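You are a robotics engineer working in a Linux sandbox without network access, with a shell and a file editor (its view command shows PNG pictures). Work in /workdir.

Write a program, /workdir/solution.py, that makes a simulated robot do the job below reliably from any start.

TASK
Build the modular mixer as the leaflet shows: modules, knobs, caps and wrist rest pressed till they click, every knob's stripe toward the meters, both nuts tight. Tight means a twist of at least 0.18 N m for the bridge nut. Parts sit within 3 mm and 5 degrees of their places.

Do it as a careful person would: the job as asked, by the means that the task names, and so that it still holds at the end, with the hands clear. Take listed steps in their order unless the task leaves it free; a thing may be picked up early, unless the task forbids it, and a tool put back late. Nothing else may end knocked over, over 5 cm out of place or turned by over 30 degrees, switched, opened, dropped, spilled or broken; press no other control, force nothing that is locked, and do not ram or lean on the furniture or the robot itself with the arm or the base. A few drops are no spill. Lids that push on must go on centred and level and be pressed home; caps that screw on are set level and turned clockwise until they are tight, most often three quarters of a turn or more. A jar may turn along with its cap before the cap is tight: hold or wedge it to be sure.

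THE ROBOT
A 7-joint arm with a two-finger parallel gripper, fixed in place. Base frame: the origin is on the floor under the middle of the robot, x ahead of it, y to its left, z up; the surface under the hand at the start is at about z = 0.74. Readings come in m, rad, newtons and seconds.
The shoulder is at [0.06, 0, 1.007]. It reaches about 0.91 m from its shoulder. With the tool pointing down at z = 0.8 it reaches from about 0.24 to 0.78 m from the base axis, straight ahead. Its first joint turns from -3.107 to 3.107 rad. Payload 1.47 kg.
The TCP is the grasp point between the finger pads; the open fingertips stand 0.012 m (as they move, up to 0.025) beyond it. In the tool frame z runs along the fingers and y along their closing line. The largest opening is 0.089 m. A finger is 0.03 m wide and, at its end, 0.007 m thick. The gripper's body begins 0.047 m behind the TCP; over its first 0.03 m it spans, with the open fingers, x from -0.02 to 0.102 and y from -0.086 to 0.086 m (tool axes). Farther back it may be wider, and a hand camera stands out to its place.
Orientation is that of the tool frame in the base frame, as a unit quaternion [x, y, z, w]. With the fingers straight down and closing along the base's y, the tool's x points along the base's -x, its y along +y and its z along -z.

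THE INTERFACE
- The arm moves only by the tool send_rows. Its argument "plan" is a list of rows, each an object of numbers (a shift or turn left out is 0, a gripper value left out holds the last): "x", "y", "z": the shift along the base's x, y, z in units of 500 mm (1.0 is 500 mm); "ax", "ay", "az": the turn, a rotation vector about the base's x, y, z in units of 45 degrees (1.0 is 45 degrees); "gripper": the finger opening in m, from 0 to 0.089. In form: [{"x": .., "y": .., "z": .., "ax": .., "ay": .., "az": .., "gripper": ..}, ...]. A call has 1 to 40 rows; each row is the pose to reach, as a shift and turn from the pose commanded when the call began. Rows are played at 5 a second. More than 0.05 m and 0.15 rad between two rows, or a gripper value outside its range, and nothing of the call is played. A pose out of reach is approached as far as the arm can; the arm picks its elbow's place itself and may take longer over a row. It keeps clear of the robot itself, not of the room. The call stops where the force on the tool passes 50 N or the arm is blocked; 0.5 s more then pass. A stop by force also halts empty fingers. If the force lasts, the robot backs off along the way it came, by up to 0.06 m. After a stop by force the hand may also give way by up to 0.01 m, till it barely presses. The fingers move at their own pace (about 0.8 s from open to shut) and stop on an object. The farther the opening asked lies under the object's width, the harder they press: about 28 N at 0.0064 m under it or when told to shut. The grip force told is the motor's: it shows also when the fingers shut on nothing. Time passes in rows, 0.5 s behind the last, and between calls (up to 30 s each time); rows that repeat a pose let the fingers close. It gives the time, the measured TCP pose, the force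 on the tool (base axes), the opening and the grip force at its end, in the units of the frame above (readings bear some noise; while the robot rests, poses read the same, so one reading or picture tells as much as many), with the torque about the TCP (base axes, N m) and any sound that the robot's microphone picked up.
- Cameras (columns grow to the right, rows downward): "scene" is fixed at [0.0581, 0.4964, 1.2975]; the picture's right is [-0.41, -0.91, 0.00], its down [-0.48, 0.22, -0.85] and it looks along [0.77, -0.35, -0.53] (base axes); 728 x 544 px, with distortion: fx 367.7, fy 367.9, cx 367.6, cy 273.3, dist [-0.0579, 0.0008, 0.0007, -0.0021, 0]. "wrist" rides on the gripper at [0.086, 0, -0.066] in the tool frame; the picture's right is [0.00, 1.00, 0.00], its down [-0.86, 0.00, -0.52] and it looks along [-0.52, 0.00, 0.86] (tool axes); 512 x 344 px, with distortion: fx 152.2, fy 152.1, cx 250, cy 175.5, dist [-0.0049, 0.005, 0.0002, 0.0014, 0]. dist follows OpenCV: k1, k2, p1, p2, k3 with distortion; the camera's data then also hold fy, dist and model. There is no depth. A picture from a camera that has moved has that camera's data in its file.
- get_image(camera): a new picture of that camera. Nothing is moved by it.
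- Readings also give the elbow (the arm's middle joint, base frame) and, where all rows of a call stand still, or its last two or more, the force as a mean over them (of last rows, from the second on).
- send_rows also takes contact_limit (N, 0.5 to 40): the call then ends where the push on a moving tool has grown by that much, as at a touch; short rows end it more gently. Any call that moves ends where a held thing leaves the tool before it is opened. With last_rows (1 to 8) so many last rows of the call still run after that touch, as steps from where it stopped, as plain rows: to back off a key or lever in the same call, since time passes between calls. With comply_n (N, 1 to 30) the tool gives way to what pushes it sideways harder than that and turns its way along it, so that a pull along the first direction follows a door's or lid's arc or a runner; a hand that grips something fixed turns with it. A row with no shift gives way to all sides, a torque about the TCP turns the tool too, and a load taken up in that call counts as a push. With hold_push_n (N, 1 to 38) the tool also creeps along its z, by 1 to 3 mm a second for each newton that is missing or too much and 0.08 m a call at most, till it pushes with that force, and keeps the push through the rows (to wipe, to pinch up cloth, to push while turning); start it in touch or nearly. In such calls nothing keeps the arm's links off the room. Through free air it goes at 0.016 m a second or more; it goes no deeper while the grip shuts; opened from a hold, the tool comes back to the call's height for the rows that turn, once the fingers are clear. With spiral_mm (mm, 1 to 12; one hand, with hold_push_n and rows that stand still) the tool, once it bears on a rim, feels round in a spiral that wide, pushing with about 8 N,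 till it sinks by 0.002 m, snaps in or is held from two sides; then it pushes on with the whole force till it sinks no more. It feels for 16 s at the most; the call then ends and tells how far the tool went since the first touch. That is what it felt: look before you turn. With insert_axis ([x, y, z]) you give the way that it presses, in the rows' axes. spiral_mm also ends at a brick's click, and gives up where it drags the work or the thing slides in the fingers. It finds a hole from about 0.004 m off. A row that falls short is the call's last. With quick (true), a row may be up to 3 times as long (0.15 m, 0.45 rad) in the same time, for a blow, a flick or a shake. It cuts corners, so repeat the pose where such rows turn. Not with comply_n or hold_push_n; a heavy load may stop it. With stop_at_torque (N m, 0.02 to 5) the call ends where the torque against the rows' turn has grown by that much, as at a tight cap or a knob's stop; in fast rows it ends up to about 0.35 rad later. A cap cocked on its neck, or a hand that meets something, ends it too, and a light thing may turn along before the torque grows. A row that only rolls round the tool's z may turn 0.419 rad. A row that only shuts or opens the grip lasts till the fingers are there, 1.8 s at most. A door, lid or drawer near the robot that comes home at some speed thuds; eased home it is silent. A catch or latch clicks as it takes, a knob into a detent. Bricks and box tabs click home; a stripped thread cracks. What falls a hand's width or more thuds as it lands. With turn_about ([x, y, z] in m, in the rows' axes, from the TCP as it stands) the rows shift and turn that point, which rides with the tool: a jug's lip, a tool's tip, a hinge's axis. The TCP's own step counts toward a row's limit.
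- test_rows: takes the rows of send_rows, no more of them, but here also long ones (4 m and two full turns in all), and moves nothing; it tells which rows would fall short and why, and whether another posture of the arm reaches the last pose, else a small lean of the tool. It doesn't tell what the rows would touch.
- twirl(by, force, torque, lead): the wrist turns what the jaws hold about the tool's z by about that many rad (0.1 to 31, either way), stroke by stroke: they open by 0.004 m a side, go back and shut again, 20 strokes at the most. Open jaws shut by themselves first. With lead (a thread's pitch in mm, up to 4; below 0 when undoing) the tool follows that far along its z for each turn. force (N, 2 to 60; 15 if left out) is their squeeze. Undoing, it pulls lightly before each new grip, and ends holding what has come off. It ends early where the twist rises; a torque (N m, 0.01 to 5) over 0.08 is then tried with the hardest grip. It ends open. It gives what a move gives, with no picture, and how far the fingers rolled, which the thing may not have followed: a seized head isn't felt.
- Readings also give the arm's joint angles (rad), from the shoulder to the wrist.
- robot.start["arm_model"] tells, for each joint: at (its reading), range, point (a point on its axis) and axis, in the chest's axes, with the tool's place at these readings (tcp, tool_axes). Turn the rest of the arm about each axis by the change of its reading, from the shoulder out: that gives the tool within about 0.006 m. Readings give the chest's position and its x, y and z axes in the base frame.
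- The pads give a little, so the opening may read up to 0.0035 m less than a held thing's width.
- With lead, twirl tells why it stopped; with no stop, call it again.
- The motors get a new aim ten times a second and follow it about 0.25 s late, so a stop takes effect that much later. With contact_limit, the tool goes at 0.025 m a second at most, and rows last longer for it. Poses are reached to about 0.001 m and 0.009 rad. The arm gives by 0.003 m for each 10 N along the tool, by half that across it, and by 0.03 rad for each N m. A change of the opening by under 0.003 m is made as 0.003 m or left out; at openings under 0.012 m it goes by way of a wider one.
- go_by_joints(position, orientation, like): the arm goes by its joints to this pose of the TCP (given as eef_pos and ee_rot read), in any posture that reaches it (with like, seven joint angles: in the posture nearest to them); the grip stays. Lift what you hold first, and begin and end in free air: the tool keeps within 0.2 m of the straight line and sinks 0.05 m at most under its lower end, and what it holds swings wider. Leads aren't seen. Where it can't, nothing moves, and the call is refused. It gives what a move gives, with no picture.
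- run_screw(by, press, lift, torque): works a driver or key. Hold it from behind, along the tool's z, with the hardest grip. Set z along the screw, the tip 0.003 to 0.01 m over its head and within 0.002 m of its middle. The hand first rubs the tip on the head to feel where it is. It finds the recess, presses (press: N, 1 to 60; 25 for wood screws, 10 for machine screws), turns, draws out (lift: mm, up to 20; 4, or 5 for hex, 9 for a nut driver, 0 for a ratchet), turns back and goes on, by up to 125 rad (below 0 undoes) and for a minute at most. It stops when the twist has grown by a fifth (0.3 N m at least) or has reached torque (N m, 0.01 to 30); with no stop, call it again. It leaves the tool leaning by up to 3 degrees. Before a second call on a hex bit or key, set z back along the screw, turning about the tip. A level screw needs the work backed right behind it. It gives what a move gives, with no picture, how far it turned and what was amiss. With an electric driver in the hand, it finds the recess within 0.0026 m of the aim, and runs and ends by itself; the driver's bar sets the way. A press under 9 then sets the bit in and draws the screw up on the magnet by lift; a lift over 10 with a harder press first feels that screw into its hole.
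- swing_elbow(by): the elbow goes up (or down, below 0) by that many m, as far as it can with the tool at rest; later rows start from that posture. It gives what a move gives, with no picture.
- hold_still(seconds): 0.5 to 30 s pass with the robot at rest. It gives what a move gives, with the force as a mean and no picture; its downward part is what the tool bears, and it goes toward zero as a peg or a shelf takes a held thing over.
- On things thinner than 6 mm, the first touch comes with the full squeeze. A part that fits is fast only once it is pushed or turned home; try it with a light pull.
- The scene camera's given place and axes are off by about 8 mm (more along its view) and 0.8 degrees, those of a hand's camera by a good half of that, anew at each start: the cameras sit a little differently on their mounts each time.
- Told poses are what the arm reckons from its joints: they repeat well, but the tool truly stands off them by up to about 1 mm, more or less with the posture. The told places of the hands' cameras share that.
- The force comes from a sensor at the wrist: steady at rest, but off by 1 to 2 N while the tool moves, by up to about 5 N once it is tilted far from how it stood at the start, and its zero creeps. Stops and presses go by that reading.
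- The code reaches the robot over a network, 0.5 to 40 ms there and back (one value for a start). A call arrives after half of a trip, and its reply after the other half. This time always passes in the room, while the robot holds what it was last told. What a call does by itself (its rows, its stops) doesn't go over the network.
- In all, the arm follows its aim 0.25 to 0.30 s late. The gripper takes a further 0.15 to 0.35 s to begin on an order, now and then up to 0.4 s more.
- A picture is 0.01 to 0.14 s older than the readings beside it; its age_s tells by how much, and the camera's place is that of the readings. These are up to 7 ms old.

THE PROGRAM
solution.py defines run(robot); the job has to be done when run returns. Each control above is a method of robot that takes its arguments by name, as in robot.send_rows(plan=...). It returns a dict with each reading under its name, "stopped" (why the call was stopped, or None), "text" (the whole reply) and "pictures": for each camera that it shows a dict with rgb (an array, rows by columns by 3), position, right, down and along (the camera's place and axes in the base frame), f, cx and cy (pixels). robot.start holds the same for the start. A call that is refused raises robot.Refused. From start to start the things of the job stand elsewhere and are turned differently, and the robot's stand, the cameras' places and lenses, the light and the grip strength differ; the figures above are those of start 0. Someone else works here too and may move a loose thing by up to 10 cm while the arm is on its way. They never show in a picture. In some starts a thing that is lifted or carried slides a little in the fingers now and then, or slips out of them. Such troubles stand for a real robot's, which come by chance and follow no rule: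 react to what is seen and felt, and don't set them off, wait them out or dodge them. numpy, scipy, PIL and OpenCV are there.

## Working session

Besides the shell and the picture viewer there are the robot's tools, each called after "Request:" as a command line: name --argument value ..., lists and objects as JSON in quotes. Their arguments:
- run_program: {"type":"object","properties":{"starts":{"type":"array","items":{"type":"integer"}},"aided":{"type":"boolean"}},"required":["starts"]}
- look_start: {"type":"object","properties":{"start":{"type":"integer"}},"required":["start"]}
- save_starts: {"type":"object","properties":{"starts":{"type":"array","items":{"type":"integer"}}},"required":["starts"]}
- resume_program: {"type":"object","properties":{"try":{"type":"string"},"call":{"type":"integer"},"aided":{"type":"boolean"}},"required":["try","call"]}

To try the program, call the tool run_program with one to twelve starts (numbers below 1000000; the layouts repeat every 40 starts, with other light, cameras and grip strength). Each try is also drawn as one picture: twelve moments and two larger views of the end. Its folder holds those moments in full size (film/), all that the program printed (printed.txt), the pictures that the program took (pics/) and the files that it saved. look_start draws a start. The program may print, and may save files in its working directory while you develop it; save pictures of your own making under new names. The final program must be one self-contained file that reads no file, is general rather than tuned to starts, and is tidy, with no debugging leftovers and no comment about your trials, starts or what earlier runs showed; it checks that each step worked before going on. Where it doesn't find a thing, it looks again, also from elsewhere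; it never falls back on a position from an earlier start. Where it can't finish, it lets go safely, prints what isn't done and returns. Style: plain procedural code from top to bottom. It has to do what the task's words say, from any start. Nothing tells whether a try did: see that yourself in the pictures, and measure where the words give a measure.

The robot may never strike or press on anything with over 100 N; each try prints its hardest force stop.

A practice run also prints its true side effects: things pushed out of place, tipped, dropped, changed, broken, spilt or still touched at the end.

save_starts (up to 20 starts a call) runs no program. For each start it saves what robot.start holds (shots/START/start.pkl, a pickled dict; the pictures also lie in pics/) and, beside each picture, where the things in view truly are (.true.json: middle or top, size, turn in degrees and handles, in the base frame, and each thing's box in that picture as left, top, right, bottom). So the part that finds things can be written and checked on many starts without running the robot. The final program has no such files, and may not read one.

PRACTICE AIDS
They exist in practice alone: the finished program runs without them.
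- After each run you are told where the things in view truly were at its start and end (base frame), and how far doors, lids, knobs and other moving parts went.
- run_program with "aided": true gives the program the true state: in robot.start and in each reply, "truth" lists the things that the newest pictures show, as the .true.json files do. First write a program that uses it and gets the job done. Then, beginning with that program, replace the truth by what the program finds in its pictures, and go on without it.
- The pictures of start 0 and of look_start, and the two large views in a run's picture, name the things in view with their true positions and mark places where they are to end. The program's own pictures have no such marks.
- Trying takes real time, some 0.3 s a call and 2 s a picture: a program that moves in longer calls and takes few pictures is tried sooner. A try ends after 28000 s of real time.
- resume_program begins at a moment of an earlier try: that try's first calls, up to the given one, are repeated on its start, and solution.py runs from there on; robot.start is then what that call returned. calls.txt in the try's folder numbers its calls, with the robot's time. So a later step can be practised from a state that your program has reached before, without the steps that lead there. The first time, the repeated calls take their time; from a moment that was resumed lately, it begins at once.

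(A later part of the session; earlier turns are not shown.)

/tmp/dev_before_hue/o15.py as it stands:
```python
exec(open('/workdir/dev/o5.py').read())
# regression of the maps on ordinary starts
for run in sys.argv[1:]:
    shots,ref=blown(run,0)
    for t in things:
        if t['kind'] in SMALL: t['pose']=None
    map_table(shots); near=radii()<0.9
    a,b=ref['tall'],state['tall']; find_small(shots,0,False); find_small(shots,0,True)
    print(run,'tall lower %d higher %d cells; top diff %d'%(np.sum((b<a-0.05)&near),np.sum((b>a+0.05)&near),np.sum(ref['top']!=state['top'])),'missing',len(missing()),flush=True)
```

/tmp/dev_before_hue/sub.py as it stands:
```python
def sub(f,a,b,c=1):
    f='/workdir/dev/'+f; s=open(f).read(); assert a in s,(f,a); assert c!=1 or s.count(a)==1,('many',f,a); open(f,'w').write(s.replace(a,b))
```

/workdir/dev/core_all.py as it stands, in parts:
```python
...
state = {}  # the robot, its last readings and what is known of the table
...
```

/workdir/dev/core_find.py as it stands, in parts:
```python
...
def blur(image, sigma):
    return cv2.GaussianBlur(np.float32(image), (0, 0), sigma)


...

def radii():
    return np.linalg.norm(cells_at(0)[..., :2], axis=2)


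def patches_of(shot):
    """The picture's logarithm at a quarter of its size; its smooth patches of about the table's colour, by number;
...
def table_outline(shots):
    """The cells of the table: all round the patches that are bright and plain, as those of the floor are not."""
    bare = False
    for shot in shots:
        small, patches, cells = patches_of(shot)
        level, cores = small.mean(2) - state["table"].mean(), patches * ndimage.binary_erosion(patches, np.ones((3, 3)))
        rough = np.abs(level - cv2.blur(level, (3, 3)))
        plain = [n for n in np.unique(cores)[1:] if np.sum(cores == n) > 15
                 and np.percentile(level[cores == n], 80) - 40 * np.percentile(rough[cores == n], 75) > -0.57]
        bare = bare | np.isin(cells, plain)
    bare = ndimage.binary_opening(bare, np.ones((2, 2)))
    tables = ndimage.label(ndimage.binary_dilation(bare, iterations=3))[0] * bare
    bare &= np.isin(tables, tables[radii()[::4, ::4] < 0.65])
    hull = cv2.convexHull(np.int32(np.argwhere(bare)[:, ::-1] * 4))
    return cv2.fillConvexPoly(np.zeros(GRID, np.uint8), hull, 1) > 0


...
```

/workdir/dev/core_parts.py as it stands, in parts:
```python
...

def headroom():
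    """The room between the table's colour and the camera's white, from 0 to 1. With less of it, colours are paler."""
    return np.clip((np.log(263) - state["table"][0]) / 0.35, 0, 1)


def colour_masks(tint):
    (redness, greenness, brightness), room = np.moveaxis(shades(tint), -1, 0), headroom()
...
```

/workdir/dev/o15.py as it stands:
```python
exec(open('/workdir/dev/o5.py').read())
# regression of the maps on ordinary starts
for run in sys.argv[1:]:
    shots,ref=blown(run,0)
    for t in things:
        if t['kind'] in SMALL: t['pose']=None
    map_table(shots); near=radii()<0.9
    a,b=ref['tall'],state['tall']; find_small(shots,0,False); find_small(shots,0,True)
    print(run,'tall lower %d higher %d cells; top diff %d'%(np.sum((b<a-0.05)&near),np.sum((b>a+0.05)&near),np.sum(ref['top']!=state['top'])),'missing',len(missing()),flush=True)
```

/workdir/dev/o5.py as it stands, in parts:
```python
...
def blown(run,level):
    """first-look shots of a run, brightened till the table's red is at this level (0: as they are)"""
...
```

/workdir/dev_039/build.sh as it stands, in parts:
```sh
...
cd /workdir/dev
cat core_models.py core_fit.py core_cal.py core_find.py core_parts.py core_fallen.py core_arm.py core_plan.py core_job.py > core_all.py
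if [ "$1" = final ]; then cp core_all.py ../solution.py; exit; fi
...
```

View /workdir/v/t.png

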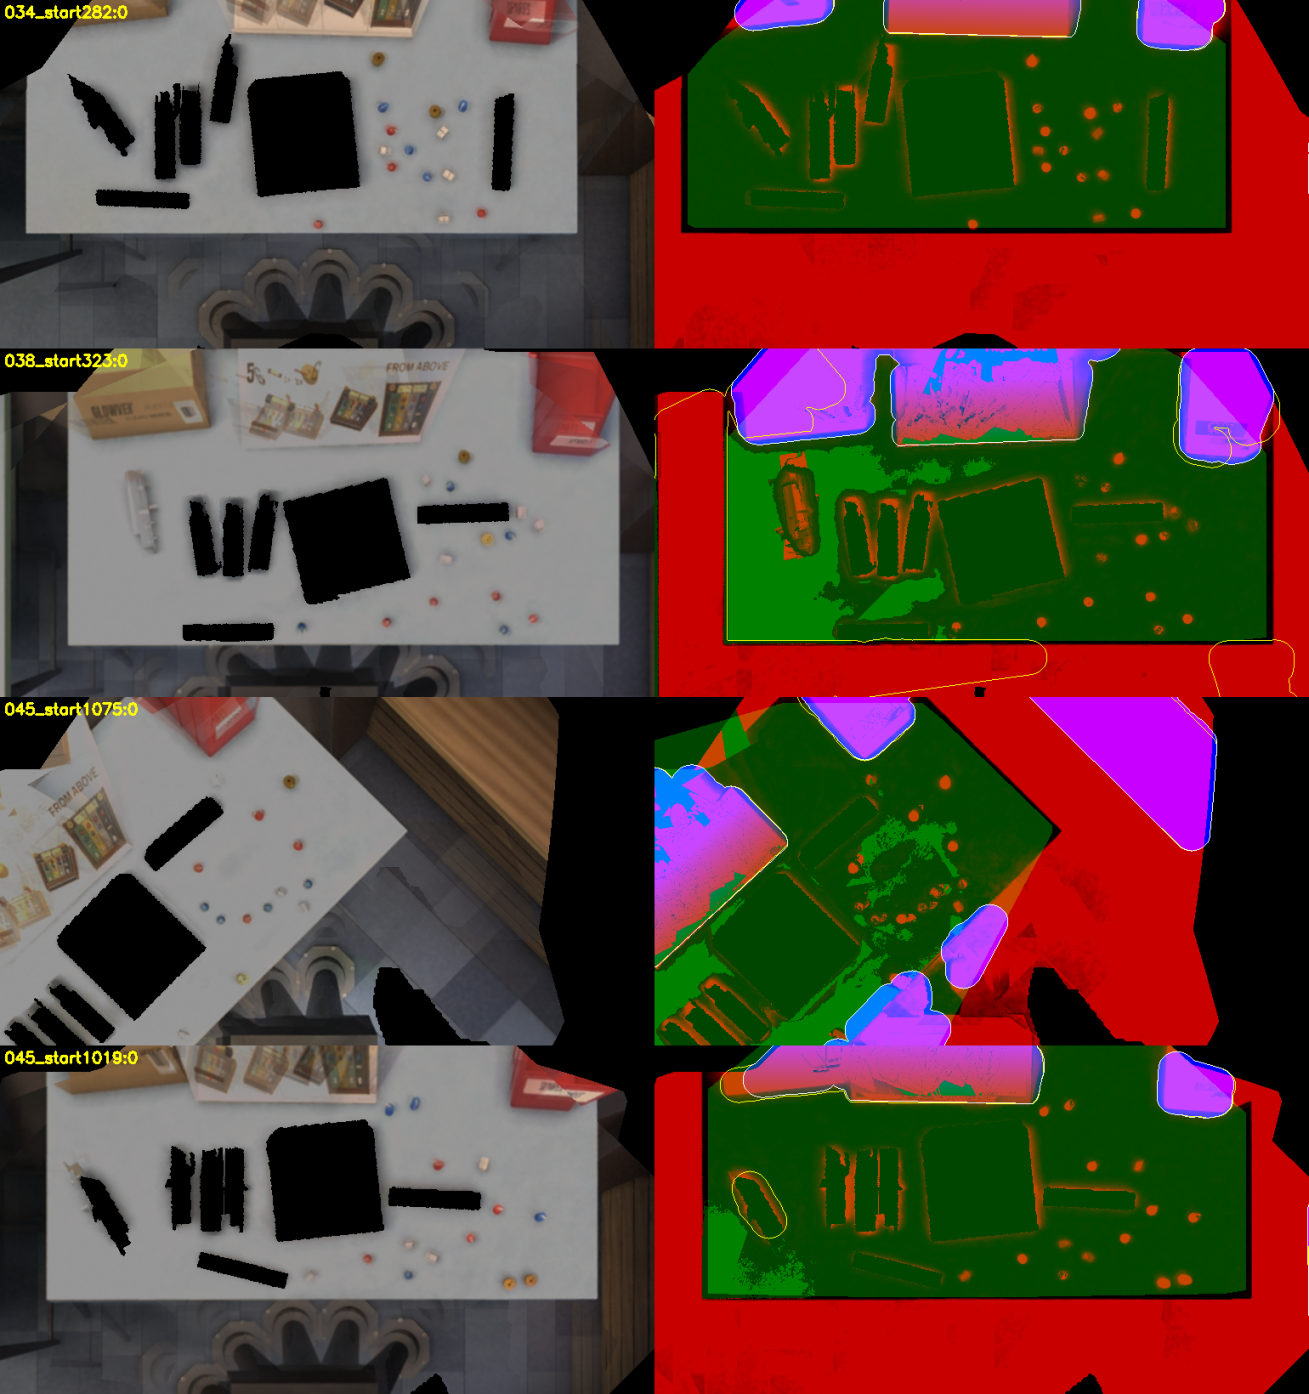

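```bash
cd /workdir; export OMP_NUM_THREADS=1; cat > dev/o18.py <<'E'
exec(open('/workdir/dev/o5.py').read())
for run in sys.argv[1:]:
    shots,ref=blown(run,0); R=radii()[::4,::4]
    for hue in (state['hue'],np.array([0,.18,.35])):
        state['hue']=hue; print(run,hue.round(2),table_outline(shots).sum(),ref['top'].sum())
    for k,shot in enumerate(shots):
        small,patches,cells=patches_of(shot)
        level,cores=small.mean(2)-state["table"].mean(),patches*ndimage.binary_erosion(patches,np.ones((3,3)))
        rough=np.abs(level-cv2.blur(level,(3,3)))
        for n in np.unique(cores)[1:]:
            if np.sum(cores==n)>15:
                l,r=np.percentile(level[cores==n],80),np.percentile(rough[cores==n],75)
                if (cells==n).any(): print(k,int(np.sum(cores==n)),'level %.2f rough %.4f score %.2f'%(l,r,l-40*r),'on old top %.2f'%np.mean(ref['top'][::4,::4][cells==n]))
E
python3 dev/o18.py 045_start1075 | awk '$NF<0.9 || /hue|045/'; time python3 dev/o15.py 034_start282 038_start318 036_start300 038_start322 032_start265 2>&1 | grep tall
```

```text
 first hue [0.   0.16 0.3 ]  hue [0.   0.15 0.28] table [239. 255. 255.] [0.   0.06 0.06]
045_start1075 [0.   0.15 0.28] 254757 216015
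045_start1075 [0.   0.18 0.35] 254757 216015
0 70 level -0.11 rough 0.0087 score -0.46 on old top 0.00
7 1408 level -0.13 rough 0.0110 score -0.57 on old top 0.00
034_start282 tall lower 0 higher 0 cells; top diff 0 missing 0
038_start318 tall lower 0 higher 2966 cells; top diff 0 missing 0
036_start300 tall lower 1 higher 3250 cells; top diff 0 missing 0
038_start322 tall lower 0 higher 0 cells; top diff 0 missing 0
032_start265 tall lower 0 higher 524 cells; top diff 0 missing 0
real	0m47.419s
user	0m48.722s
sys	0m0.710s
```

```bash
cd /workdir/dev; export OMP_NUM_THREADS=1; cat > /tmp/e.py <<'E'
exec(open('/workdir/dev/sub.py').read())
sub('core_find.py','''        rough = np.abs(level - cv2.blur(level, (3, 3)))
        plain = [n for n in np.unique(cores)[1:] if np.sum(cores == n) > 15
                 and np.percentile(level[cores == n], 80) - 40 * np.percentile(rough[cores == n], 75) > -0.57]
''','''        rough, least = np.abs(level - cv2.blur(level, (3, 3))), max(-0.3 - 0.4 * headroom(), -0.57)
        plain = [n for n in np.unique(cores)[1:] if np.sum(cores == n) > 15
                 and np.percentile(level[cores == n], 80) - 40 * np.percentile(rough[cores == n], 75) > least]
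''')
h='''def headroom():
    """The room between the table's colour and the camera's white, from 0 to 1. With less of it, colours are paler."""
    return np.clip((np.log(263) - state["table"][0]) / 0.35, 0, 1)


'''
sub('core_parts.py',h,'')
sub('core_find.py','def radii():',h+'def radii():')
E
python3 /tmp/e.py; sh build.sh dev - x_cap.py; awk 'length>120' core_all.py; python3 lint.py; cd ..; time python3 dev/o5.py 034_start282:0 038_start323:0 045_start1075:0 045_start1019:0 >/dev/null
```

```text
unused top: ['run']
real	0m26.371s
user	0m27.426s
sys	0m0.529s
```

View /workdir/v/t.png

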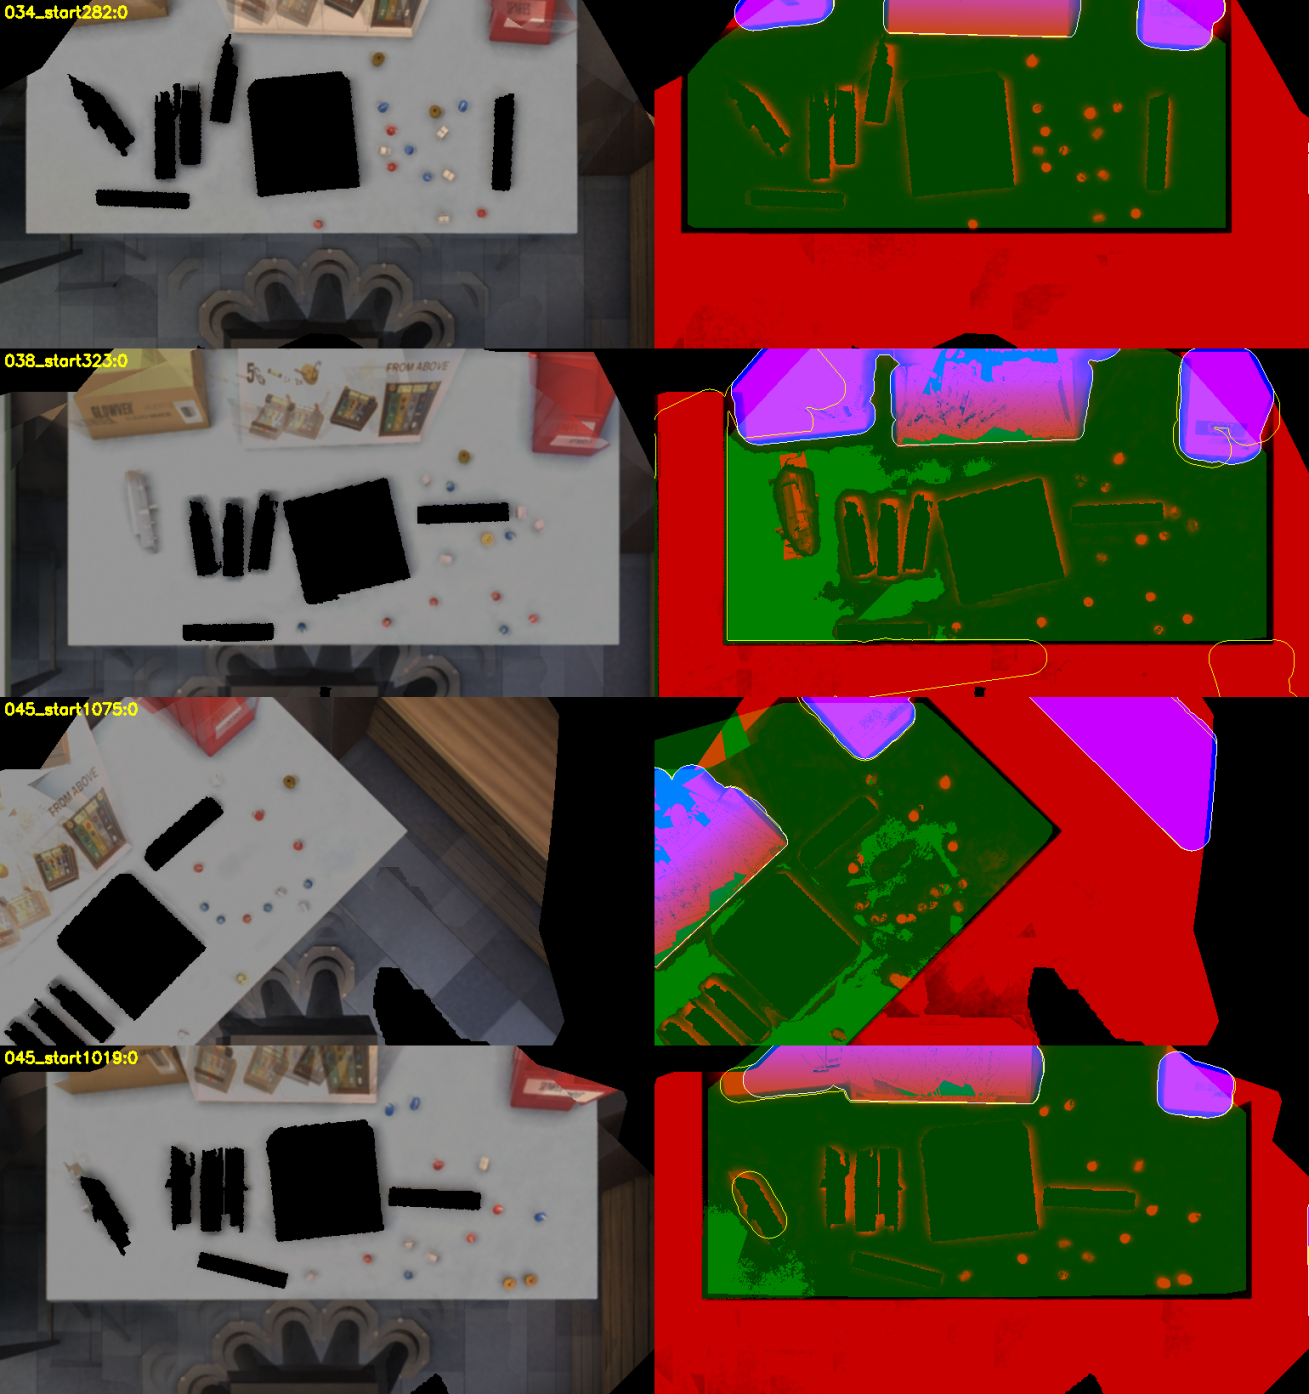

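```bash
cd /workdir; cat dev/x_cap.py; mkdir -p dev_046 && cp dev/core_*.py dev_046/
```

```text
real_make = make_shot
def make_shot(picture, width=None):
    if time.process_time() > 800: raise Capped()
    return real_make(picture, width)
DEV['cap'] = 800
```

Request:
run_program --starts '[1075,1019,328,329,330,331,332,333,334,335,336,337]'

```text
start 1075: the program ran to its end; ended at 1877 s after 617 calls; force stops 0; side effects: none; picture: runs/046_start1075/film.png
truly, at the start (base frame, m): mixer frame middle [0.371, 0.447, 0.783], turned -45.0 degrees; meter bridge middle [0.634, 0.324, 0.755], turned -49.0 degrees; microphone module middle [0.12, 0.665, 0.768], turned -45.0 degrees; guitar module middle [0.218, 0.563, 0.768], turned -43.0 degrees; line module middle [0.035, 0.793, 0.761], turned -82.0 degrees; master module middle [0.161, 0.61, 0.768], turned -44.0 degrees; push-on knob middle [0.437, 0.176, 0.749], turned -174.0 degrees; push-on knob middle [0.607, 0.055, 0.749], turned -129.0 degrees; push-on knob middle [0.678, 0.147, 0.749], turned -74.0 degrees; push-on knob middle [0.556, 0.29, 0.749], turned -177.0 degrees; push-on knob middle [0.462, 0.128, 0.749], turned 14.0 degrees; push-on knob middle [0.464, 0.276, 0.749], turned -80.0 degrees; push-on knob middle [0.518, 0.032, 0.749], turned -53.0 degrees; push-on knob middle [0.434, 0.238, 0.749], turned 136.0 degrees; fader cap middle [0.465, 0.042, 0.748], turned -63.0 degrees; fader cap middle [0.76, 0.246, 0.748], turned 180.0 degrees
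truly, at the end (base frame, m): mixer frame middle [0.371, 0.447, 0.783], turned -45.0 degrees; meter bridge middle [0.444, 0.52, 0.8], turned -45.0 degrees; microphone module middle [0.323, 0.491, 0.776], turned -45.0 degrees; guitar module middle [0.354, 0.46, 0.776], turned -45.0 degrees; line module middle [0.385, 0.429, 0.776], turned -45.0 degrees; master module middle [0.417, 0.398, 0.776], turned -45.0 degrees; push-on knob middle [0.398, 0.504, 0.795], turned -44.0 degrees; push-on knob middle [0.429, 0.474, 0.795], turned -45.0 degrees; push-on knob middle [0.46, 0.442, 0.795], turned -46.0 degrees; push-on knob middle [0.366, 0.535, 0.795], turned -45.0 degrees; push-on knob middle [0.436, 0.418, 0.795], turned -45.0 degrees; push-on knob middle [0.342, 0.511, 0.795], turned -44.0 degrees; push-on knob middle [0.405, 0.449, 0.795], turned -44.0 degrees; push-on knob middle [0.374, 0.48, 0.795], turned -45.0 degrees; fader cap middle [0.345, 0.388, 0.793], turned -44.0 degrees; fader cap middle [0.313, 0.419, 0.793], turned 136.0 degrees
The mixer is built.
calls 617 lost mod131 res503 miss

start 1019: the program ran to its end; ended at 1522 s after 540 calls; force stops 0; side effects: none; picture: runs/046_start1019/film.png
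truly, at the start (base frame, m): mixer frame middle [0.628, -0.005, 0.783], turned 6.0 degrees; meter bridge middle [0.597, -0.263, 0.755], turned -93.0 degrees; microphone module middle [0.622, 0.341, 0.761], turned -89.0 degrees; guitar module middle [0.616, 0.199, 0.761], turned 90.0 degrees; line module middle [0.58, 0.526, 0.761], turned -60.0 degrees; master module middle [0.604, 0.263, 0.768], turned -89.0 degrees; push-on knob middle [0.674, -0.271, 0.749], turned -3.0 degrees; push-on knob middle [0.57, -0.411, 0.749], turned 164.0 degrees; push-on knob middle [0.504, -0.349, 0.749], turned 116.0 degrees; push-on knob middle [0.456, -0.107, 0.749], turned 30.0 degrees; push-on knob middle [0.417, -0.203, 0.749], turned -137.0 degrees; push-on knob middle [0.802, -0.157, 0.749], turned -34.0 degrees; push-on knob middle [0.816, -0.216, 0.749], turned 86.0 degrees; push-on knob middle [0.553, -0.509, 0.749], turned 137.0 degrees; fader cap middle [0.672, -0.38, 0.748], turned 74.0 degrees; fader cap middle [0.459, -0.26, 0.748], turned -23.0 degrees
truly, at the end (base frame, m): mixer frame middle [0.628, -0.005, 0.783], turned 6.0 degrees; meter bridge middle [0.619, 0.097, 0.8], turned 6.0 degrees; microphone module middle [0.563, -0.015, 0.776], turned 6.0 degrees; guitar module middle [0.607, -0.01, 0.776], turned 6.0 degrees; line module middle [0.651, -0.006, 0.776], turned 6.0 degrees; master module middle [0.694, -0.001, 0.776], turned 6.0 degrees; push-on knob middle [0.644, 0.056, 0.795], turned 5.0 degrees; push-on knob middle [0.556, 0.047, 0.795], turned 5.0 degrees; push-on knob middle [0.6, 0.051, 0.795], turned 5.0 degrees; push-on knob middle [0.688, 0.061, 0.795], turned 5.0 degrees; push-on knob middle [0.691, 0.027, 0.795], turned 6.0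 degrees; push-on knob middle [0.604, 0.018, 0.795], turned 6.0 degrees; push-on knob middle [0.56, 0.013, 0.795], turned 6.0 degrees; push-on knob middle [0.648, 0.022, 0.795], turned 5.0 degrees; fader cap middle [0.657, -0.063, 0.793], turned -174.0 degrees; fader cap middle [0.701, -0.059, 0.793], turned 7.0 degrees
The mixer is built.
calls 540 lost mod136 miss

start 328: the program ran to its end; ended at 1324 s after 471 calls; force stops 0; side effects: none; picture: runs/046_start328/film.png
truly, at the start (base frame, m): mixer frame middle [0.584, 0.063, 0.783], turned -88.0 degrees; meter bridge middle [0.583, -0.17, 0.755], turned -171.0 degrees; microphone module middle [0.672, 0.464, 0.761], turned 25.0 degrees; guitar module middle [0.585, 0.228, 0.768], turned -90.0 degrees; line module middle [0.467, 0.491, 0.761], turned 103.0 degrees; master module middle [0.535, 0.307, 0.768], turned -86.0 degrees; push-on knob middle [0.447, -0.13, 0.749], turned -2.0 degrees; push-on knob middle [0.624, -0.432, 0.749], turned 22.0 degrees; push-on knob middle [0.42, -0.246, 0.749], turned -44.0 degrees; push-on knob middle [0.436, -0.197, 0.749], turned 30.0 degrees; push-on knob middle [0.554, -0.096, 0.749], turned -172.0 degrees; push-on knob middle [0.665, -0.237, 0.749], turned 81.0 degrees; push-on knob middle [0.674, -0.289, 0.749], turned -119.0 degrees; push-on knob middle [0.442, -0.409, 0.749], turned 60.0 degrees; fader cap middle [0.474, -0.321, 0.748], turned 152.0 degrees; fader cap middle [0.543, -0.238, 0.748], turned 122.0 degrees
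truly, at the end (base frame, m): mixer frame middle [0.584, 0.063, 0.783], turned -88.0 degrees; meter bridge middle [0.688, 0.065, 0.8], turned -88.0 degrees; microphone module middle [0.58, 0.129, 0.776], turned -88.0 degrees; guitar module middle [0.581, 0.085, 0.776], turned -88.0 degrees; line module middle [0.582, 0.041, 0.776], turned -88.0 degrees; master module middle [0.584, -0.003, 0.776], turned -88.0 degrees; push-on knob middle [0.646, -0.001, 0.795], turned -88.0 degrees; push-on knob middle [0.642, 0.13, 0.795], turned -88.0 degrees; push-on knob middle [0.643, 0.087, 0.795], turned -89.0 degrees; push-on knob middle [0.644, 0.042, 0.795], turned -88.0 degrees; push-on knob middle [0.608, 0.129, 0.795], turned -88.0 degrees; push-on knob middle [0.609, 0.085, 0.795], turned -87.0 degrees; push-on knob middle [0.61, 0.041, 0.795], turned -88.0 degrees; push-on knob middle [0.612, -0.002, 0.795], turned -87.0 degrees; fader cap middle [0.522, 0.127, 0.793], turned -89.0 degrees; fader cap middle [0.526, -0.005, 0.793], turned 92.0 degrees
The mixer is built.
calls 471 lost miss

start 329: the program ran to its end; ended at 1437 s after 529 calls; force stops 0; side effects: none; picture: runs/046_start329/film.png
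truly, at the start (base frame, m): mixer frame middle [0.491, 0.107, 0.783], turned 90.0 degrees; meter bridge middle [0.599, -0.155, 0.755], turned -111.0 degrees; microphone module middle [0.592, 0.458, 0.761], turned -82.0 degrees; guitar module middle [0.508, 0.276, 0.768], turned -87.0 degrees; line module middle [0.428, 0.578, 0.761], turned 120.0 degrees; master module middle [0.5, 0.361, 0.761], turned 87.0 degrees; push-on knob middle [0.376, -0.167, 0.749], turned -110.0 degrees; push-on knob middle [0.471, -0.266, 0.749], turned -1.0 degrees; push-on knob middle [0.325, -0.122, 0.749], turned -51.0 degrees; push-on knob middle [0.453, -0.164, 0.749], turned -79.0 degrees; push-on knob middle [0.353, -0.274, 0.749], turned 99.0 degrees; push-on knob middle [0.287, 0.238, 0.749], turned 94.0 degrees; push-on knob middle [0.345, -0.046, 0.749], turned -16.0 degrees; push-on knob middle [0.521, -0.383, 0.749], turned 62.0 degrees; fader cap middle [0.357, -0.397, 0.748], turned 98.0 degrees; fader cap middle [0.303, 0.103, 0.748], turned -115.0 degrees
truly, at the end (base frame, m): mixer frame middle [0.491, 0.107, 0.783], turned 90.0 degrees; meter bridge middle [0.388, 0.107, 0.8], turned 89.0 degrees; microphone module middle [0.493, 0.041, 0.776], turned 90.0 degrees; guitar module middle [0.493, 0.085, 0.776], turned 90.0 degrees; line module middle [0.493, 0.129, 0.776], turned 90.0 degrees; master module middle [0.494, 0.173, 0.776], turned 90.0 degrees; push-on knob middle [0.431, 0.085, 0.795], turned 90.0 degrees; push-on knob middle [0.431, 0.041, 0.795], turned 90.0 degrees; push-on knob middle [0.431, 0.129, 0.795], turned 90.0 degrees; push-on knob middle [0.432, 0.173, 0.795], turned 89.0 degrees; push-on knob middle [0.465, 0.041, 0.795], turned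 90.0 degrees; push-on knob middle [0.465, 0.129, 0.795], turned 89.0 degrees; push-on knob middle [0.466, 0.173, 0.795], turned 89.0 degrees; push-on knob middle [0.465, 0.085, 0.795], turned 88.0 degrees; fader cap middle [0.551, 0.04, 0.793], turned 90.0 degrees; fader cap middle [0.552, 0.172, 0.793], turned -91.0 degrees
The mixer is built.
calls 529 lost cap353 miss

start 330: the program ran to its end; ended at 1409 s after 515 calls; force stops 0; side effects: none; picture: runs/046_start330/film.png
truly, at the start (base frame, m): mixer frame middle [0.447, 0.016, 0.783], turned -90.0 degrees; meter bridge middle [0.613, -0.254, 0.755], turned -177.0 degrees; microphone module middle [0.472, 0.361, 0.768], turned -89.0 degrees; guitar module middle [0.429, 0.174, 0.768], turned -89.0 degrees; line module middle [0.433, 0.512, 0.761], turned 28.0 degrees; master module middle [0.427, 0.272, 0.768], turned -106.0 degrees; push-on knob middle [0.448, -0.229, 0.749], turned -38.0 degrees; push-on knob middle [0.35, -0.476, 0.749], turned 18.0 degrees; push-on knob middle [0.457, -0.304, 0.749], turned -62.0 degrees; push-on knob middle [0.439, -0.369, 0.749], turned -85.0 degrees; push-on knob middle [0.405, -0.138, 0.749], turned 46.0 degrees; push-on knob middle [0.615, -0.102, 0.749], turned 69.0 degrees; push-on knob middle [0.554, -0.203, 0.749], turned -29.0 degrees; push-on knob middle [0.249, -0.01, 0.749], turned 49.0 degrees; fader cap middle [0.321, -0.192, 0.748], turned -71.0 degrees; fader cap middle [0.284, -0.12, 0.748], turned -173.0 degrees
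truly, at the end (base frame, m): mixer frame middle [0.448, 0.016, 0.783], turned -90.0 degrees; meter bridge middle [0.551, 0.017, 0.8], turned -90.0 degrees; microphone module middle [0.445, 0.082, 0.776], turned -90.0 degrees; guitar module middle [0.445, 0.038, 0.776], turned -90.0 degrees; line module middle [0.445, -0.006, 0.776], turned -90.0 degrees; master module middle [0.445, -0.05, 0.776], turned -90.0 degrees; push-on knob middle [0.507, -0.05, 0.795], turned -90.0 degrees; push-on knob middle [0.507, 0.082, 0.795], turned -90.0 degrees; push-on knob middle [0.507, -0.006, 0.795], turned -92.0 degrees; push-on knob middle [0.507, 0.038, 0.795], turned -91.0 degrees; push-on knob middle [0.473, -0.05, 0.795], turned -90.0 degrees; push-on knob middle [0.473, -0.006, 0.795], turned -89.0 degrees; push-on knob middle [0.473, 0.038, 0.795], turned -91.0 degrees; push-on knob middle [0.473, 0.082, 0.795], turned -90.0 degrees; fader cap middle [0.387, -0.05, 0.793], turned -89.0 degrees; fader cap middle [0.387, 0.082, 0.793], turned -90.0 degrees
The mixer is built.
calls 515 lost mod117 nut451 miss

start 331: the program ran to its end; ended at 1382 s after 514 calls; force stops 0; side effects: none; picture: runs/046_start331/film.png
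truly, at the start (base frame, m): mixer frame middle [0.485, 0.121, 0.783], turned -88.0 degrees; meter bridge middle [0.535, -0.192, 0.755], turned -96.0 degrees; microphone module middle [0.576, 0.449, 0.761], turned -99.0 degrees; guitar module middle [0.494, 0.283, 0.768], turned -89.0 degrees; line module middle [0.502, 0.622, 0.761], turned -135.0 degrees; master module middle [0.548, 0.362, 0.768], turned -85.0 degrees; push-on knob middle [0.328, 0.028, 0.749], turned 38.0 degrees; push-on knob middle [0.593, -0.211, 0.749], turned -73.0 degrees; push-on knob middle [0.469, -0.122, 0.749], turned -121.0 degrees; push-on knob middle [0.613, -0.066, 0.749], turned 24.0 degrees; push-on knob middle [0.387, -0.094, 0.749], turned -3.0 degrees; push-on knob middle [0.712, -0.183, 0.749], turned -98.0 degrees; push-on knob middle [0.381, -0.267, 0.749], turned 66.0 degrees; push-on knob middle [0.311, -0.154, 0.749], turned 157.0 degrees; fader cap middle [0.503, -0.04, 0.748], turned 160.0 degrees; fader cap middle [0.41, -0.404, 0.748], turned 70.0 degrees
truly, at the end (base frame, m): mixer frame middle [0.485, 0.121, 0.783], turned -88.0 degrees; meter bridge middle [0.588, 0.124, 0.8], turned -88.0 degrees; microphone module middle [0.481, 0.187, 0.776], turned -89.0 degrees; guitar module middle [0.482, 0.143, 0.776], turned -89.0 degrees; line module middle [0.483, 0.099, 0.776], turned -89.0 degrees; master module middle [0.484, 0.055, 0.776], turned -89.0 degrees; push-on knob middle [0.546, 0.057, 0.795], turned -89.0 degrees; push-on knob middle [0.543, 0.188, 0.795], turned -89.0 degrees; push-on knob middle [0.544, 0.145, 0.795], turned -89.0 degrees; push-on knob middle [0.545, 0.101, 0.795], turned -89.0 degrees; push-on knob middle [0.512, 0.056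, 0.795], turned -89.0 degrees; push-on knob middle [0.511, 0.1, 0.795], turned -88.0 degrees; push-on knob middle [0.51, 0.144, 0.795], turned -88.0 degrees; push-on knob middle [0.509, 0.188, 0.795], turned -89.0 degrees; fader cap middle [0.426, 0.054, 0.793], turned 92.0 degrees; fader cap middle [0.424, 0.142, 0.793], turned 91.0 degrees
The mixer is built.
calls 514 lost nut479 miss

start 332: the program ran to its end; ended at 1287 s after 481 calls; force stops 0; side effects: none; picture: runs/046_start332/film.png
truly, at the start (base frame, m): mixer frame middle [0.486, -0.006, 0.783], turned -93.0 degrees; meter bridge middle [0.613, -0.224, 0.755], turned -10.0 degrees; microphone module middle [0.542, 0.342, 0.768], turned -87.0 degrees; guitar module middle [0.485, 0.176, 0.768], turned -79.0 degrees; line module middle [0.46, 0.516, 0.761], turned -45.0 degrees; master module middle [0.666, 0.262, 0.761], turned -91.0 degrees; push-on knob middle [0.365, -0.411, 0.749], turned -165.0 degrees; push-on knob middle [0.363, -0.156, 0.749], turned -26.0 degrees; push-on knob middle [0.528, -0.365, 0.749], turned 19.0 degrees; push-on knob middle [0.702, -0.342, 0.749], turned 167.0 degrees; push-on knob middle [0.473, -0.177, 0.749], turned 0.0 degrees; push-on knob middle [0.664, -0.099, 0.749], turned -4.0 degrees; push-on knob middle [0.54, -0.454, 0.749], turned -119.0 degrees; push-on knob middle [0.626, -0.349, 0.749], turned -18.0 degrees; fader cap middle [0.386, -0.467, 0.748], turned 161.0 degrees; fader cap middle [0.458, -0.512, 0.748], turned 40.0 degrees
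truly, at the end (base frame, m): mixer frame middle [0.487, -0.006, 0.783], turned -93.0 degrees; meter bridge middle [0.59, -0.012, 0.8], turned -93.0 degrees; microphone module middle [0.488, 0.06, 0.776], turned -93.0 degrees; guitar module middle [0.485, 0.016, 0.776], turned -93.0 degrees; line module middle [0.483, -0.028, 0.776], turned -93.0 degrees; master module middle [0.481, -0.072, 0.776], turned -93.0 degrees; push-on knob middle [0.55, 0.057, 0.795], turned -92.0 degrees; push-on knob middle [0.542, -0.076, 0.795], turned -92.0 degrees; push-on knob middle [0.545, -0.032, 0.795], turned -94.0 degrees; push-on knob middle [0.547, 0.012, 0.795], turned -93.0 degrees; push-on knob middle [0.509, -0.074, 0.795], turned -93.0 degrees; push-on knob middle [0.511, -0.03, 0.795], turned -93.0 degrees; push-on knob middle [0.516, 0.058, 0.795], turned -92.0 degrees; push-on knob middle [0.513, 0.014, 0.795], turned -93.0 degrees; fader cap middle [0.43, 0.063, 0.793], turned -93.0 degrees; fader cap middle [0.427, 0.019, 0.793], turned 87.0 degrees
The mixer is built.
calls 481 lost miss

start 333: the program ran to its end; ended at 1281 s after 482 calls; force stops 0; side effects: none; picture: runs/046_start333/film.png
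truly, at the start (base frame, m): mixer frame middle [0.623, 0.026, 0.783], turned -90.0 degrees; meter bridge middle [0.779, -0.332, 0.755], turned 18.0 degrees; microphone module middle [0.752, 0.414, 0.761], turned -27.0 degrees; guitar module middle [0.638, 0.19, 0.768], turned -93.0 degrees; line module middle [0.555, 0.404, 0.761], turned -59.0 degrees; master module middle [0.545, 0.256, 0.768], turned -91.0 degrees; push-on knob middle [0.399, -0.009, 0.749], turned 18.0 degrees; push-on knob middle [0.636, -0.132, 0.749], turned -86.0 degrees; push-on knob middle [0.732, -0.147, 0.749], turned -131.0 degrees; push-on knob middle [0.472, -0.278, 0.749], turned -61.0 degrees; push-on knob middle [0.566, -0.202, 0.749], turned 65.0 degrees; push-on knob middle [0.623, -0.221, 0.749], turned -177.0 degrees; push-on knob middle [0.434, -0.388, 0.749], turned -166.0 degrees; push-on knob middle [0.491, -0.386, 0.749], turned -14.0 degrees; fader cap middle [0.444, -0.13, 0.748], turned 107.0 degrees; fader cap middle [0.447, -0.053, 0.748], turned -109.0 degrees
truly, at the end (base frame, m): mixer frame middle [0.623, 0.026, 0.783], turned -90.0 degrees; meter bridge middle [0.726, 0.027, 0.8], turned -89.0 degrees; microphone module middle [0.62, 0.092, 0.776], turned -89.0 degrees; guitar module middle [0.62, 0.048, 0.776], turned -90.0 degrees; line module middle [0.62, 0.004, 0.776], turned -90.0 degrees; master module middle [0.621, -0.04, 0.776], turned -89.0 degrees; push-on knob middle [0.682, 0.048, 0.795], turned -90.0 degrees; push-on knob middle [0.683, -0.039, 0.795], turned -90.0 degrees; push-on knob middle [0.682, 0.004, 0.795], turned -90.0 degrees; push-on knob middle [0.682, 0.093, 0.795], turned -90.0 degrees; push-on knob middle [0.649, -0.04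, 0.795], turned -90.0 degrees; push-on knob middle [0.648, 0.092, 0.795], turned -90.0 degrees; push-on knob middle [0.648, 0.048, 0.795], turned -90.0 degrees; push-on knob middle [0.648, 0.004, 0.795], turned -89.0 degrees; fader cap middle [0.562, 0.004, 0.793], turned 90.0 degrees; fader cap middle [0.562, 0.048, 0.793], turned -90.0 degrees
The mixer is built.
calls 482 lost miss

start 334: the program ran to its end; ended at 1429 s after 501 calls; force stops 0; side effects: none; picture: runs/046_start334/film.png
truly, at the start (base frame, m): mixer frame middle [0.467, -0.015, 0.783], turned 9.0 degrees; meter bridge middle [0.639, -0.302, 0.755], turned -96.0 degrees; microphone module middle [0.633, 0.364, 0.768], turned -90.0 degrees; guitar module middle [0.564, 0.176, 0.768], turned -86.0 degrees; line module middle [0.507, 0.536, 0.761], turned 47.0 degrees; master module middle [0.569, 0.274, 0.761], turned -86.0 degrees; push-on knob middle [0.684, -0.13, 0.749], turned 169.0 degrees; push-on knob middle [0.489, -0.287, 0.749], turned -166.0 degrees; push-on knob middle [0.378, -0.419, 0.749], turned -135.0 degrees; push-on knob middle [0.382, -0.315, 0.749], turned -20.0 degrees; push-on knob middle [0.566, -0.24, 0.749], turned 103.0 degrees; push-on knob middle [0.519, -0.488, 0.749], turned 178.0 degrees; push-on knob middle [0.437, -0.404, 0.749], turned 22.0 degrees; push-on knob middle [0.586, -0.459, 0.749], turned 64.0 degrees; fader cap middle [0.717, -0.212, 0.748], turned 171.0 degrees; fader cap middle [0.427, -0.342, 0.748], turned 39.0 degrees
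truly, at the end (base frame, m): mixer frame middle [0.467, -0.015, 0.783], turned 9.0 degrees; meter bridge middle [0.453, 0.087, 0.8], turned 9.0 degrees; microphone module middle [0.402, -0.027, 0.776], turned 9.0 degrees; guitar module middle [0.446, -0.021, 0.776], turned 9.0 degrees; line module middle [0.49, -0.014, 0.776], turned 9.0 degrees; master module middle [0.533, -0.008, 0.776], turned 9.0 degrees; push-on knob middle [0.523, 0.054, 0.795], turned 9.0 degrees; push-on knob middle [0.48, 0.047, 0.795], turned 9.0 degrees; push-on knob middle [0.393, 0.034, 0.795], turned 8.0 degrees; push-on knob middle [0.437, 0.041, 0.795], turned 8.0 degrees; push-on knob middle [0.529, 0.02, 0.795], turned 9.0 degrees; push-on knob middle [0.398, 0.0, 0.795], turned 9.0 degrees; push-on knob middle [0.485, 0.014, 0.795], turned 9.0 degrees; push-on knob middle [0.442, 0.007, 0.795], turned 9.0 degrees; fader cap middle [0.455, -0.078, 0.793], turned -171.0 degrees; fader cap middle [0.498, -0.071, 0.793], turned 9.0 degrees
The mixer is built.
calls 501 lost miss

start 335: the program ran to its end; ended at 1342 s after 494 calls; force stops 0; side effects: none; picture: runs/046_start335/film.png
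truly, at the start (base frame, m): mixer frame middle [0.529, 0.058, 0.783], turned -88.0 degrees; meter bridge middle [0.697, -0.163, 0.755], turned -91.0 degrees; microphone module middle [0.602, 0.379, 0.768], turned -89.0 degrees; guitar module middle [0.531, 0.24, 0.768], turned -92.0 degrees; line module middle [0.566, 0.516, 0.761], turned -96.0 degrees; master module middle [0.627, 0.309, 0.761], turned -91.0 degrees; push-on knob middle [0.508, -0.092, 0.749], turned 158.0 degrees; push-on knob middle [0.501, -0.176, 0.749], turned -66.0 degrees; push-on knob middle [0.584, -0.28, 0.749], turned -125.0 degrees; push-on knob middle [0.358, -0.062, 0.749], turned -43.0 degrees; push-on knob middle [0.704, -0.335, 0.749], turned -38.0 degrees; push-on knob middle [0.35, -0.287, 0.749], turned 54.0 degrees; push-on knob middle [0.611, -0.499, 0.749], turned -90.0 degrees; push-on knob middle [0.532, -0.379, 0.749], turned 74.0 degrees; fader cap middle [0.366, -0.382, 0.748], turned 159.0 degrees; fader cap middle [0.421, -0.25, 0.748], turned -81.0 degrees
truly, at the end (base frame, m): mixer frame middle [0.529, 0.058, 0.783], turned -88.0 degrees; meter bridge middle [0.632, 0.063, 0.8], turned -88.0 degrees; microphone module middle [0.524, 0.124, 0.776], turned -88.0 degrees; guitar module middle [0.525, 0.08, 0.776], turned -88.0 degrees; line module middle [0.527, 0.036, 0.776], turned -88.0 degrees; master module middle [0.529, -0.008, 0.776], turned -88.0 degrees; push-on knob middle [0.586, 0.126, 0.795], turned -88.0 degrees; push-on knob middle [0.589, 0.038, 0.795], turned -88.0 degrees; push-on knob middle [0.587, 0.082, 0.795], turned -88.0 degrees; push-on knob middle [0.591, -0.006, 0.795], turned -88.0 degrees; push-on knob middle [0.557, -0.007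, 0.795], turned -88.0 degrees; push-on knob middle [0.552, 0.125, 0.795], turned -89.0 degrees; push-on knob middle [0.555, 0.037, 0.795], turned -88.0 degrees; push-on knob middle [0.553, 0.081, 0.795], turned -87.0 degrees; fader cap middle [0.467, 0.078, 0.793], turned -88.0 degrees; fader cap middle [0.469, 0.034, 0.793], turned -88.0 degrees
The mixer is built.
calls 494 lost miss

start 336: the program ran to its end; ended at 1363 s after 510 calls; force stops 0; side effects: none; picture: runs/046_start336/film.png
truly, at the start (base frame, m): mixer frame middle [0.534, 0.036, 0.783], turned 92.0 degrees; meter bridge middle [0.727, -0.313, 0.755], turned -178.0 degrees; microphone module middle [0.577, 0.334, 0.768], turned -83.0 degrees; guitar module middle [0.312, 0.026, 0.761], turned 6.0 degrees; line module middle [0.553, 0.474, 0.761], turned 73.0 degrees; master module middle [0.484, 0.222, 0.768], turned -85.0 degrees; push-on knob middle [0.328, -0.193, 0.749], turned 34.0 degrees; push-on knob middle [0.423, -0.321, 0.749], turned -82.0 degrees; push-on knob middle [0.449, -0.138, 0.749], turned -69.0 degrees; push-on knob middle [0.476, -0.335, 0.749], turned 45.0 degrees; push-on knob middle [0.377, 0.028, 0.749], turned -128.0 degrees; push-on knob middle [0.607, -0.124, 0.749], turned 18.0 degrees; push-on knob middle [0.372, -0.421, 0.749], turned -49.0 degrees; push-on knob middle [0.324, -0.129, 0.749], turned 81.0 degrees; fader cap middle [0.524, -0.176, 0.748], turned -73.0 degrees; fader cap middle [0.431, -0.447, 0.748], turned -68.0 degrees
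truly, at the end (base frame, m): mixer frame middle [0.534, 0.036, 0.783], turned 92.0 degrees; meter bridge middle [0.431, 0.032, 0.8], turned 92.0 degrees; microphone module middle [0.539, -0.03, 0.776], turned 92.0 degrees; guitar module middle [0.537, 0.014, 0.776], turned 92.0 degrees; line module middle [0.535, 0.058, 0.776], turned 92.0 degrees; master module middle [0.534, 0.102, 0.776], turned 92.0 degrees; push-on knob middle [0.473, 0.056, 0.795], turned 92.0 degrees; push-on knob middle [0.475, 0.012, 0.795], turned 93.0 degrees; push-on knob middle [0.472, 0.1, 0.795], turned 92.0 degrees; push-on knob middle [0.477, -0.033, 0.795], turned 92.0 degrees; push-on knob middle [0.511, -0.031, 0.795], turned 93.0 degrees; push-on knob middle [0.506, 0.101, 0.795], turned 92.0 degrees; push-on knob middle [0.507, 0.057, 0.795], turned 92.0 degrees; push-on knob middle [0.509, 0.013, 0.795], turned 93.0 degrees; fader cap middle [0.596, -0.028, 0.793], turned -88.0 degrees; fader cap middle [0.593, 0.06, 0.793], turned -88.0 degrees
The mixer is built.
calls 510 lost kno203 miss

start 337: the program ran to its end; ended at 1384 s after 510 calls; force stops 0; side effects: none; picture: runs/046_start337/film.png
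truly, at the start (base frame, m): mixer frame middle [0.528, 0.0, 0.783], turned -90.0 degrees; meter bridge middle [0.633, -0.3, 0.755], turned -92.0 degrees; microphone module middle [0.548, 0.341, 0.768], turned -85.0 degrees; guitar module middle [0.565, 0.172, 0.761], turned 95.0 degrees; line module middle [0.574, 0.466, 0.761], turned 84.0 degrees; master module middle [0.555, 0.26, 0.768], turned -90.0 degrees; push-on knob middle [0.702, -0.117, 0.749], turned 138.0 degrees; push-on knob middle [0.688, -0.169, 0.749], turned -33.0 degrees; push-on knob middle [0.725, -0.348, 0.749], turned 55.0 degrees; push-on knob middle [0.361, -0.198, 0.749], turned -10.0 degrees; push-on knob middle [0.351, -0.064, 0.749], turned -162.0 degrees; push-on knob middle [0.508, -0.242, 0.749], turned 123.0 degrees; push-on knob middle [0.349, -0.438, 0.749], turned -71.0 degrees; push-on knob middle [0.398, -0.235, 0.749], turned 11.0 degrees; fader cap middle [0.698, -0.059, 0.748], turned 68.0 degrees; fader cap middle [0.465, -0.42, 0.748], turned 127.0 degrees
truly, at the end (base frame, m): mixer frame middle [0.528, 0.0, 0.783], turned -90.0 degrees; meter bridge middle [0.631, -0.001, 0.8], turned -90.0 degrees; microphone module middle [0.525, 0.066, 0.776], turned -90.0 degrees; guitar module middle [0.525, 0.022, 0.776], turned -90.0 degrees; line module middle [0.525, -0.022, 0.776], turned -90.0 degrees; master module middle [0.525, -0.066, 0.776], turned -90.0 degrees; push-on knob middle [0.587, 0.066, 0.795], turned -90.0 degrees; push-on knob middle [0.587, 0.021, 0.795], turned -90.0 degrees; push-on knob middle [0.587, -0.022, 0.795], turned -89.0 degrees; push-on knob middle [0.587, -0.067, 0.795], turned -90.0 degrees; push-on knob middle [0.553, 0.066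, 0.795], turned -91.0 degrees; push-on knob middle [0.553, 0.022, 0.795], turned -91.0 degrees; push-on knob middle [0.553, -0.022, 0.795], turned -91.0 degrees; push-on knob middle [0.553, -0.066, 0.795], turned -90.0 degrees; fader cap middle [0.467, -0.022, 0.793], turned 90.0 degrees; fader cap middle [0.467, -0.066, 0.793], turned 89.0 degrees
The mixer is built.
calls 510 lost miss
```

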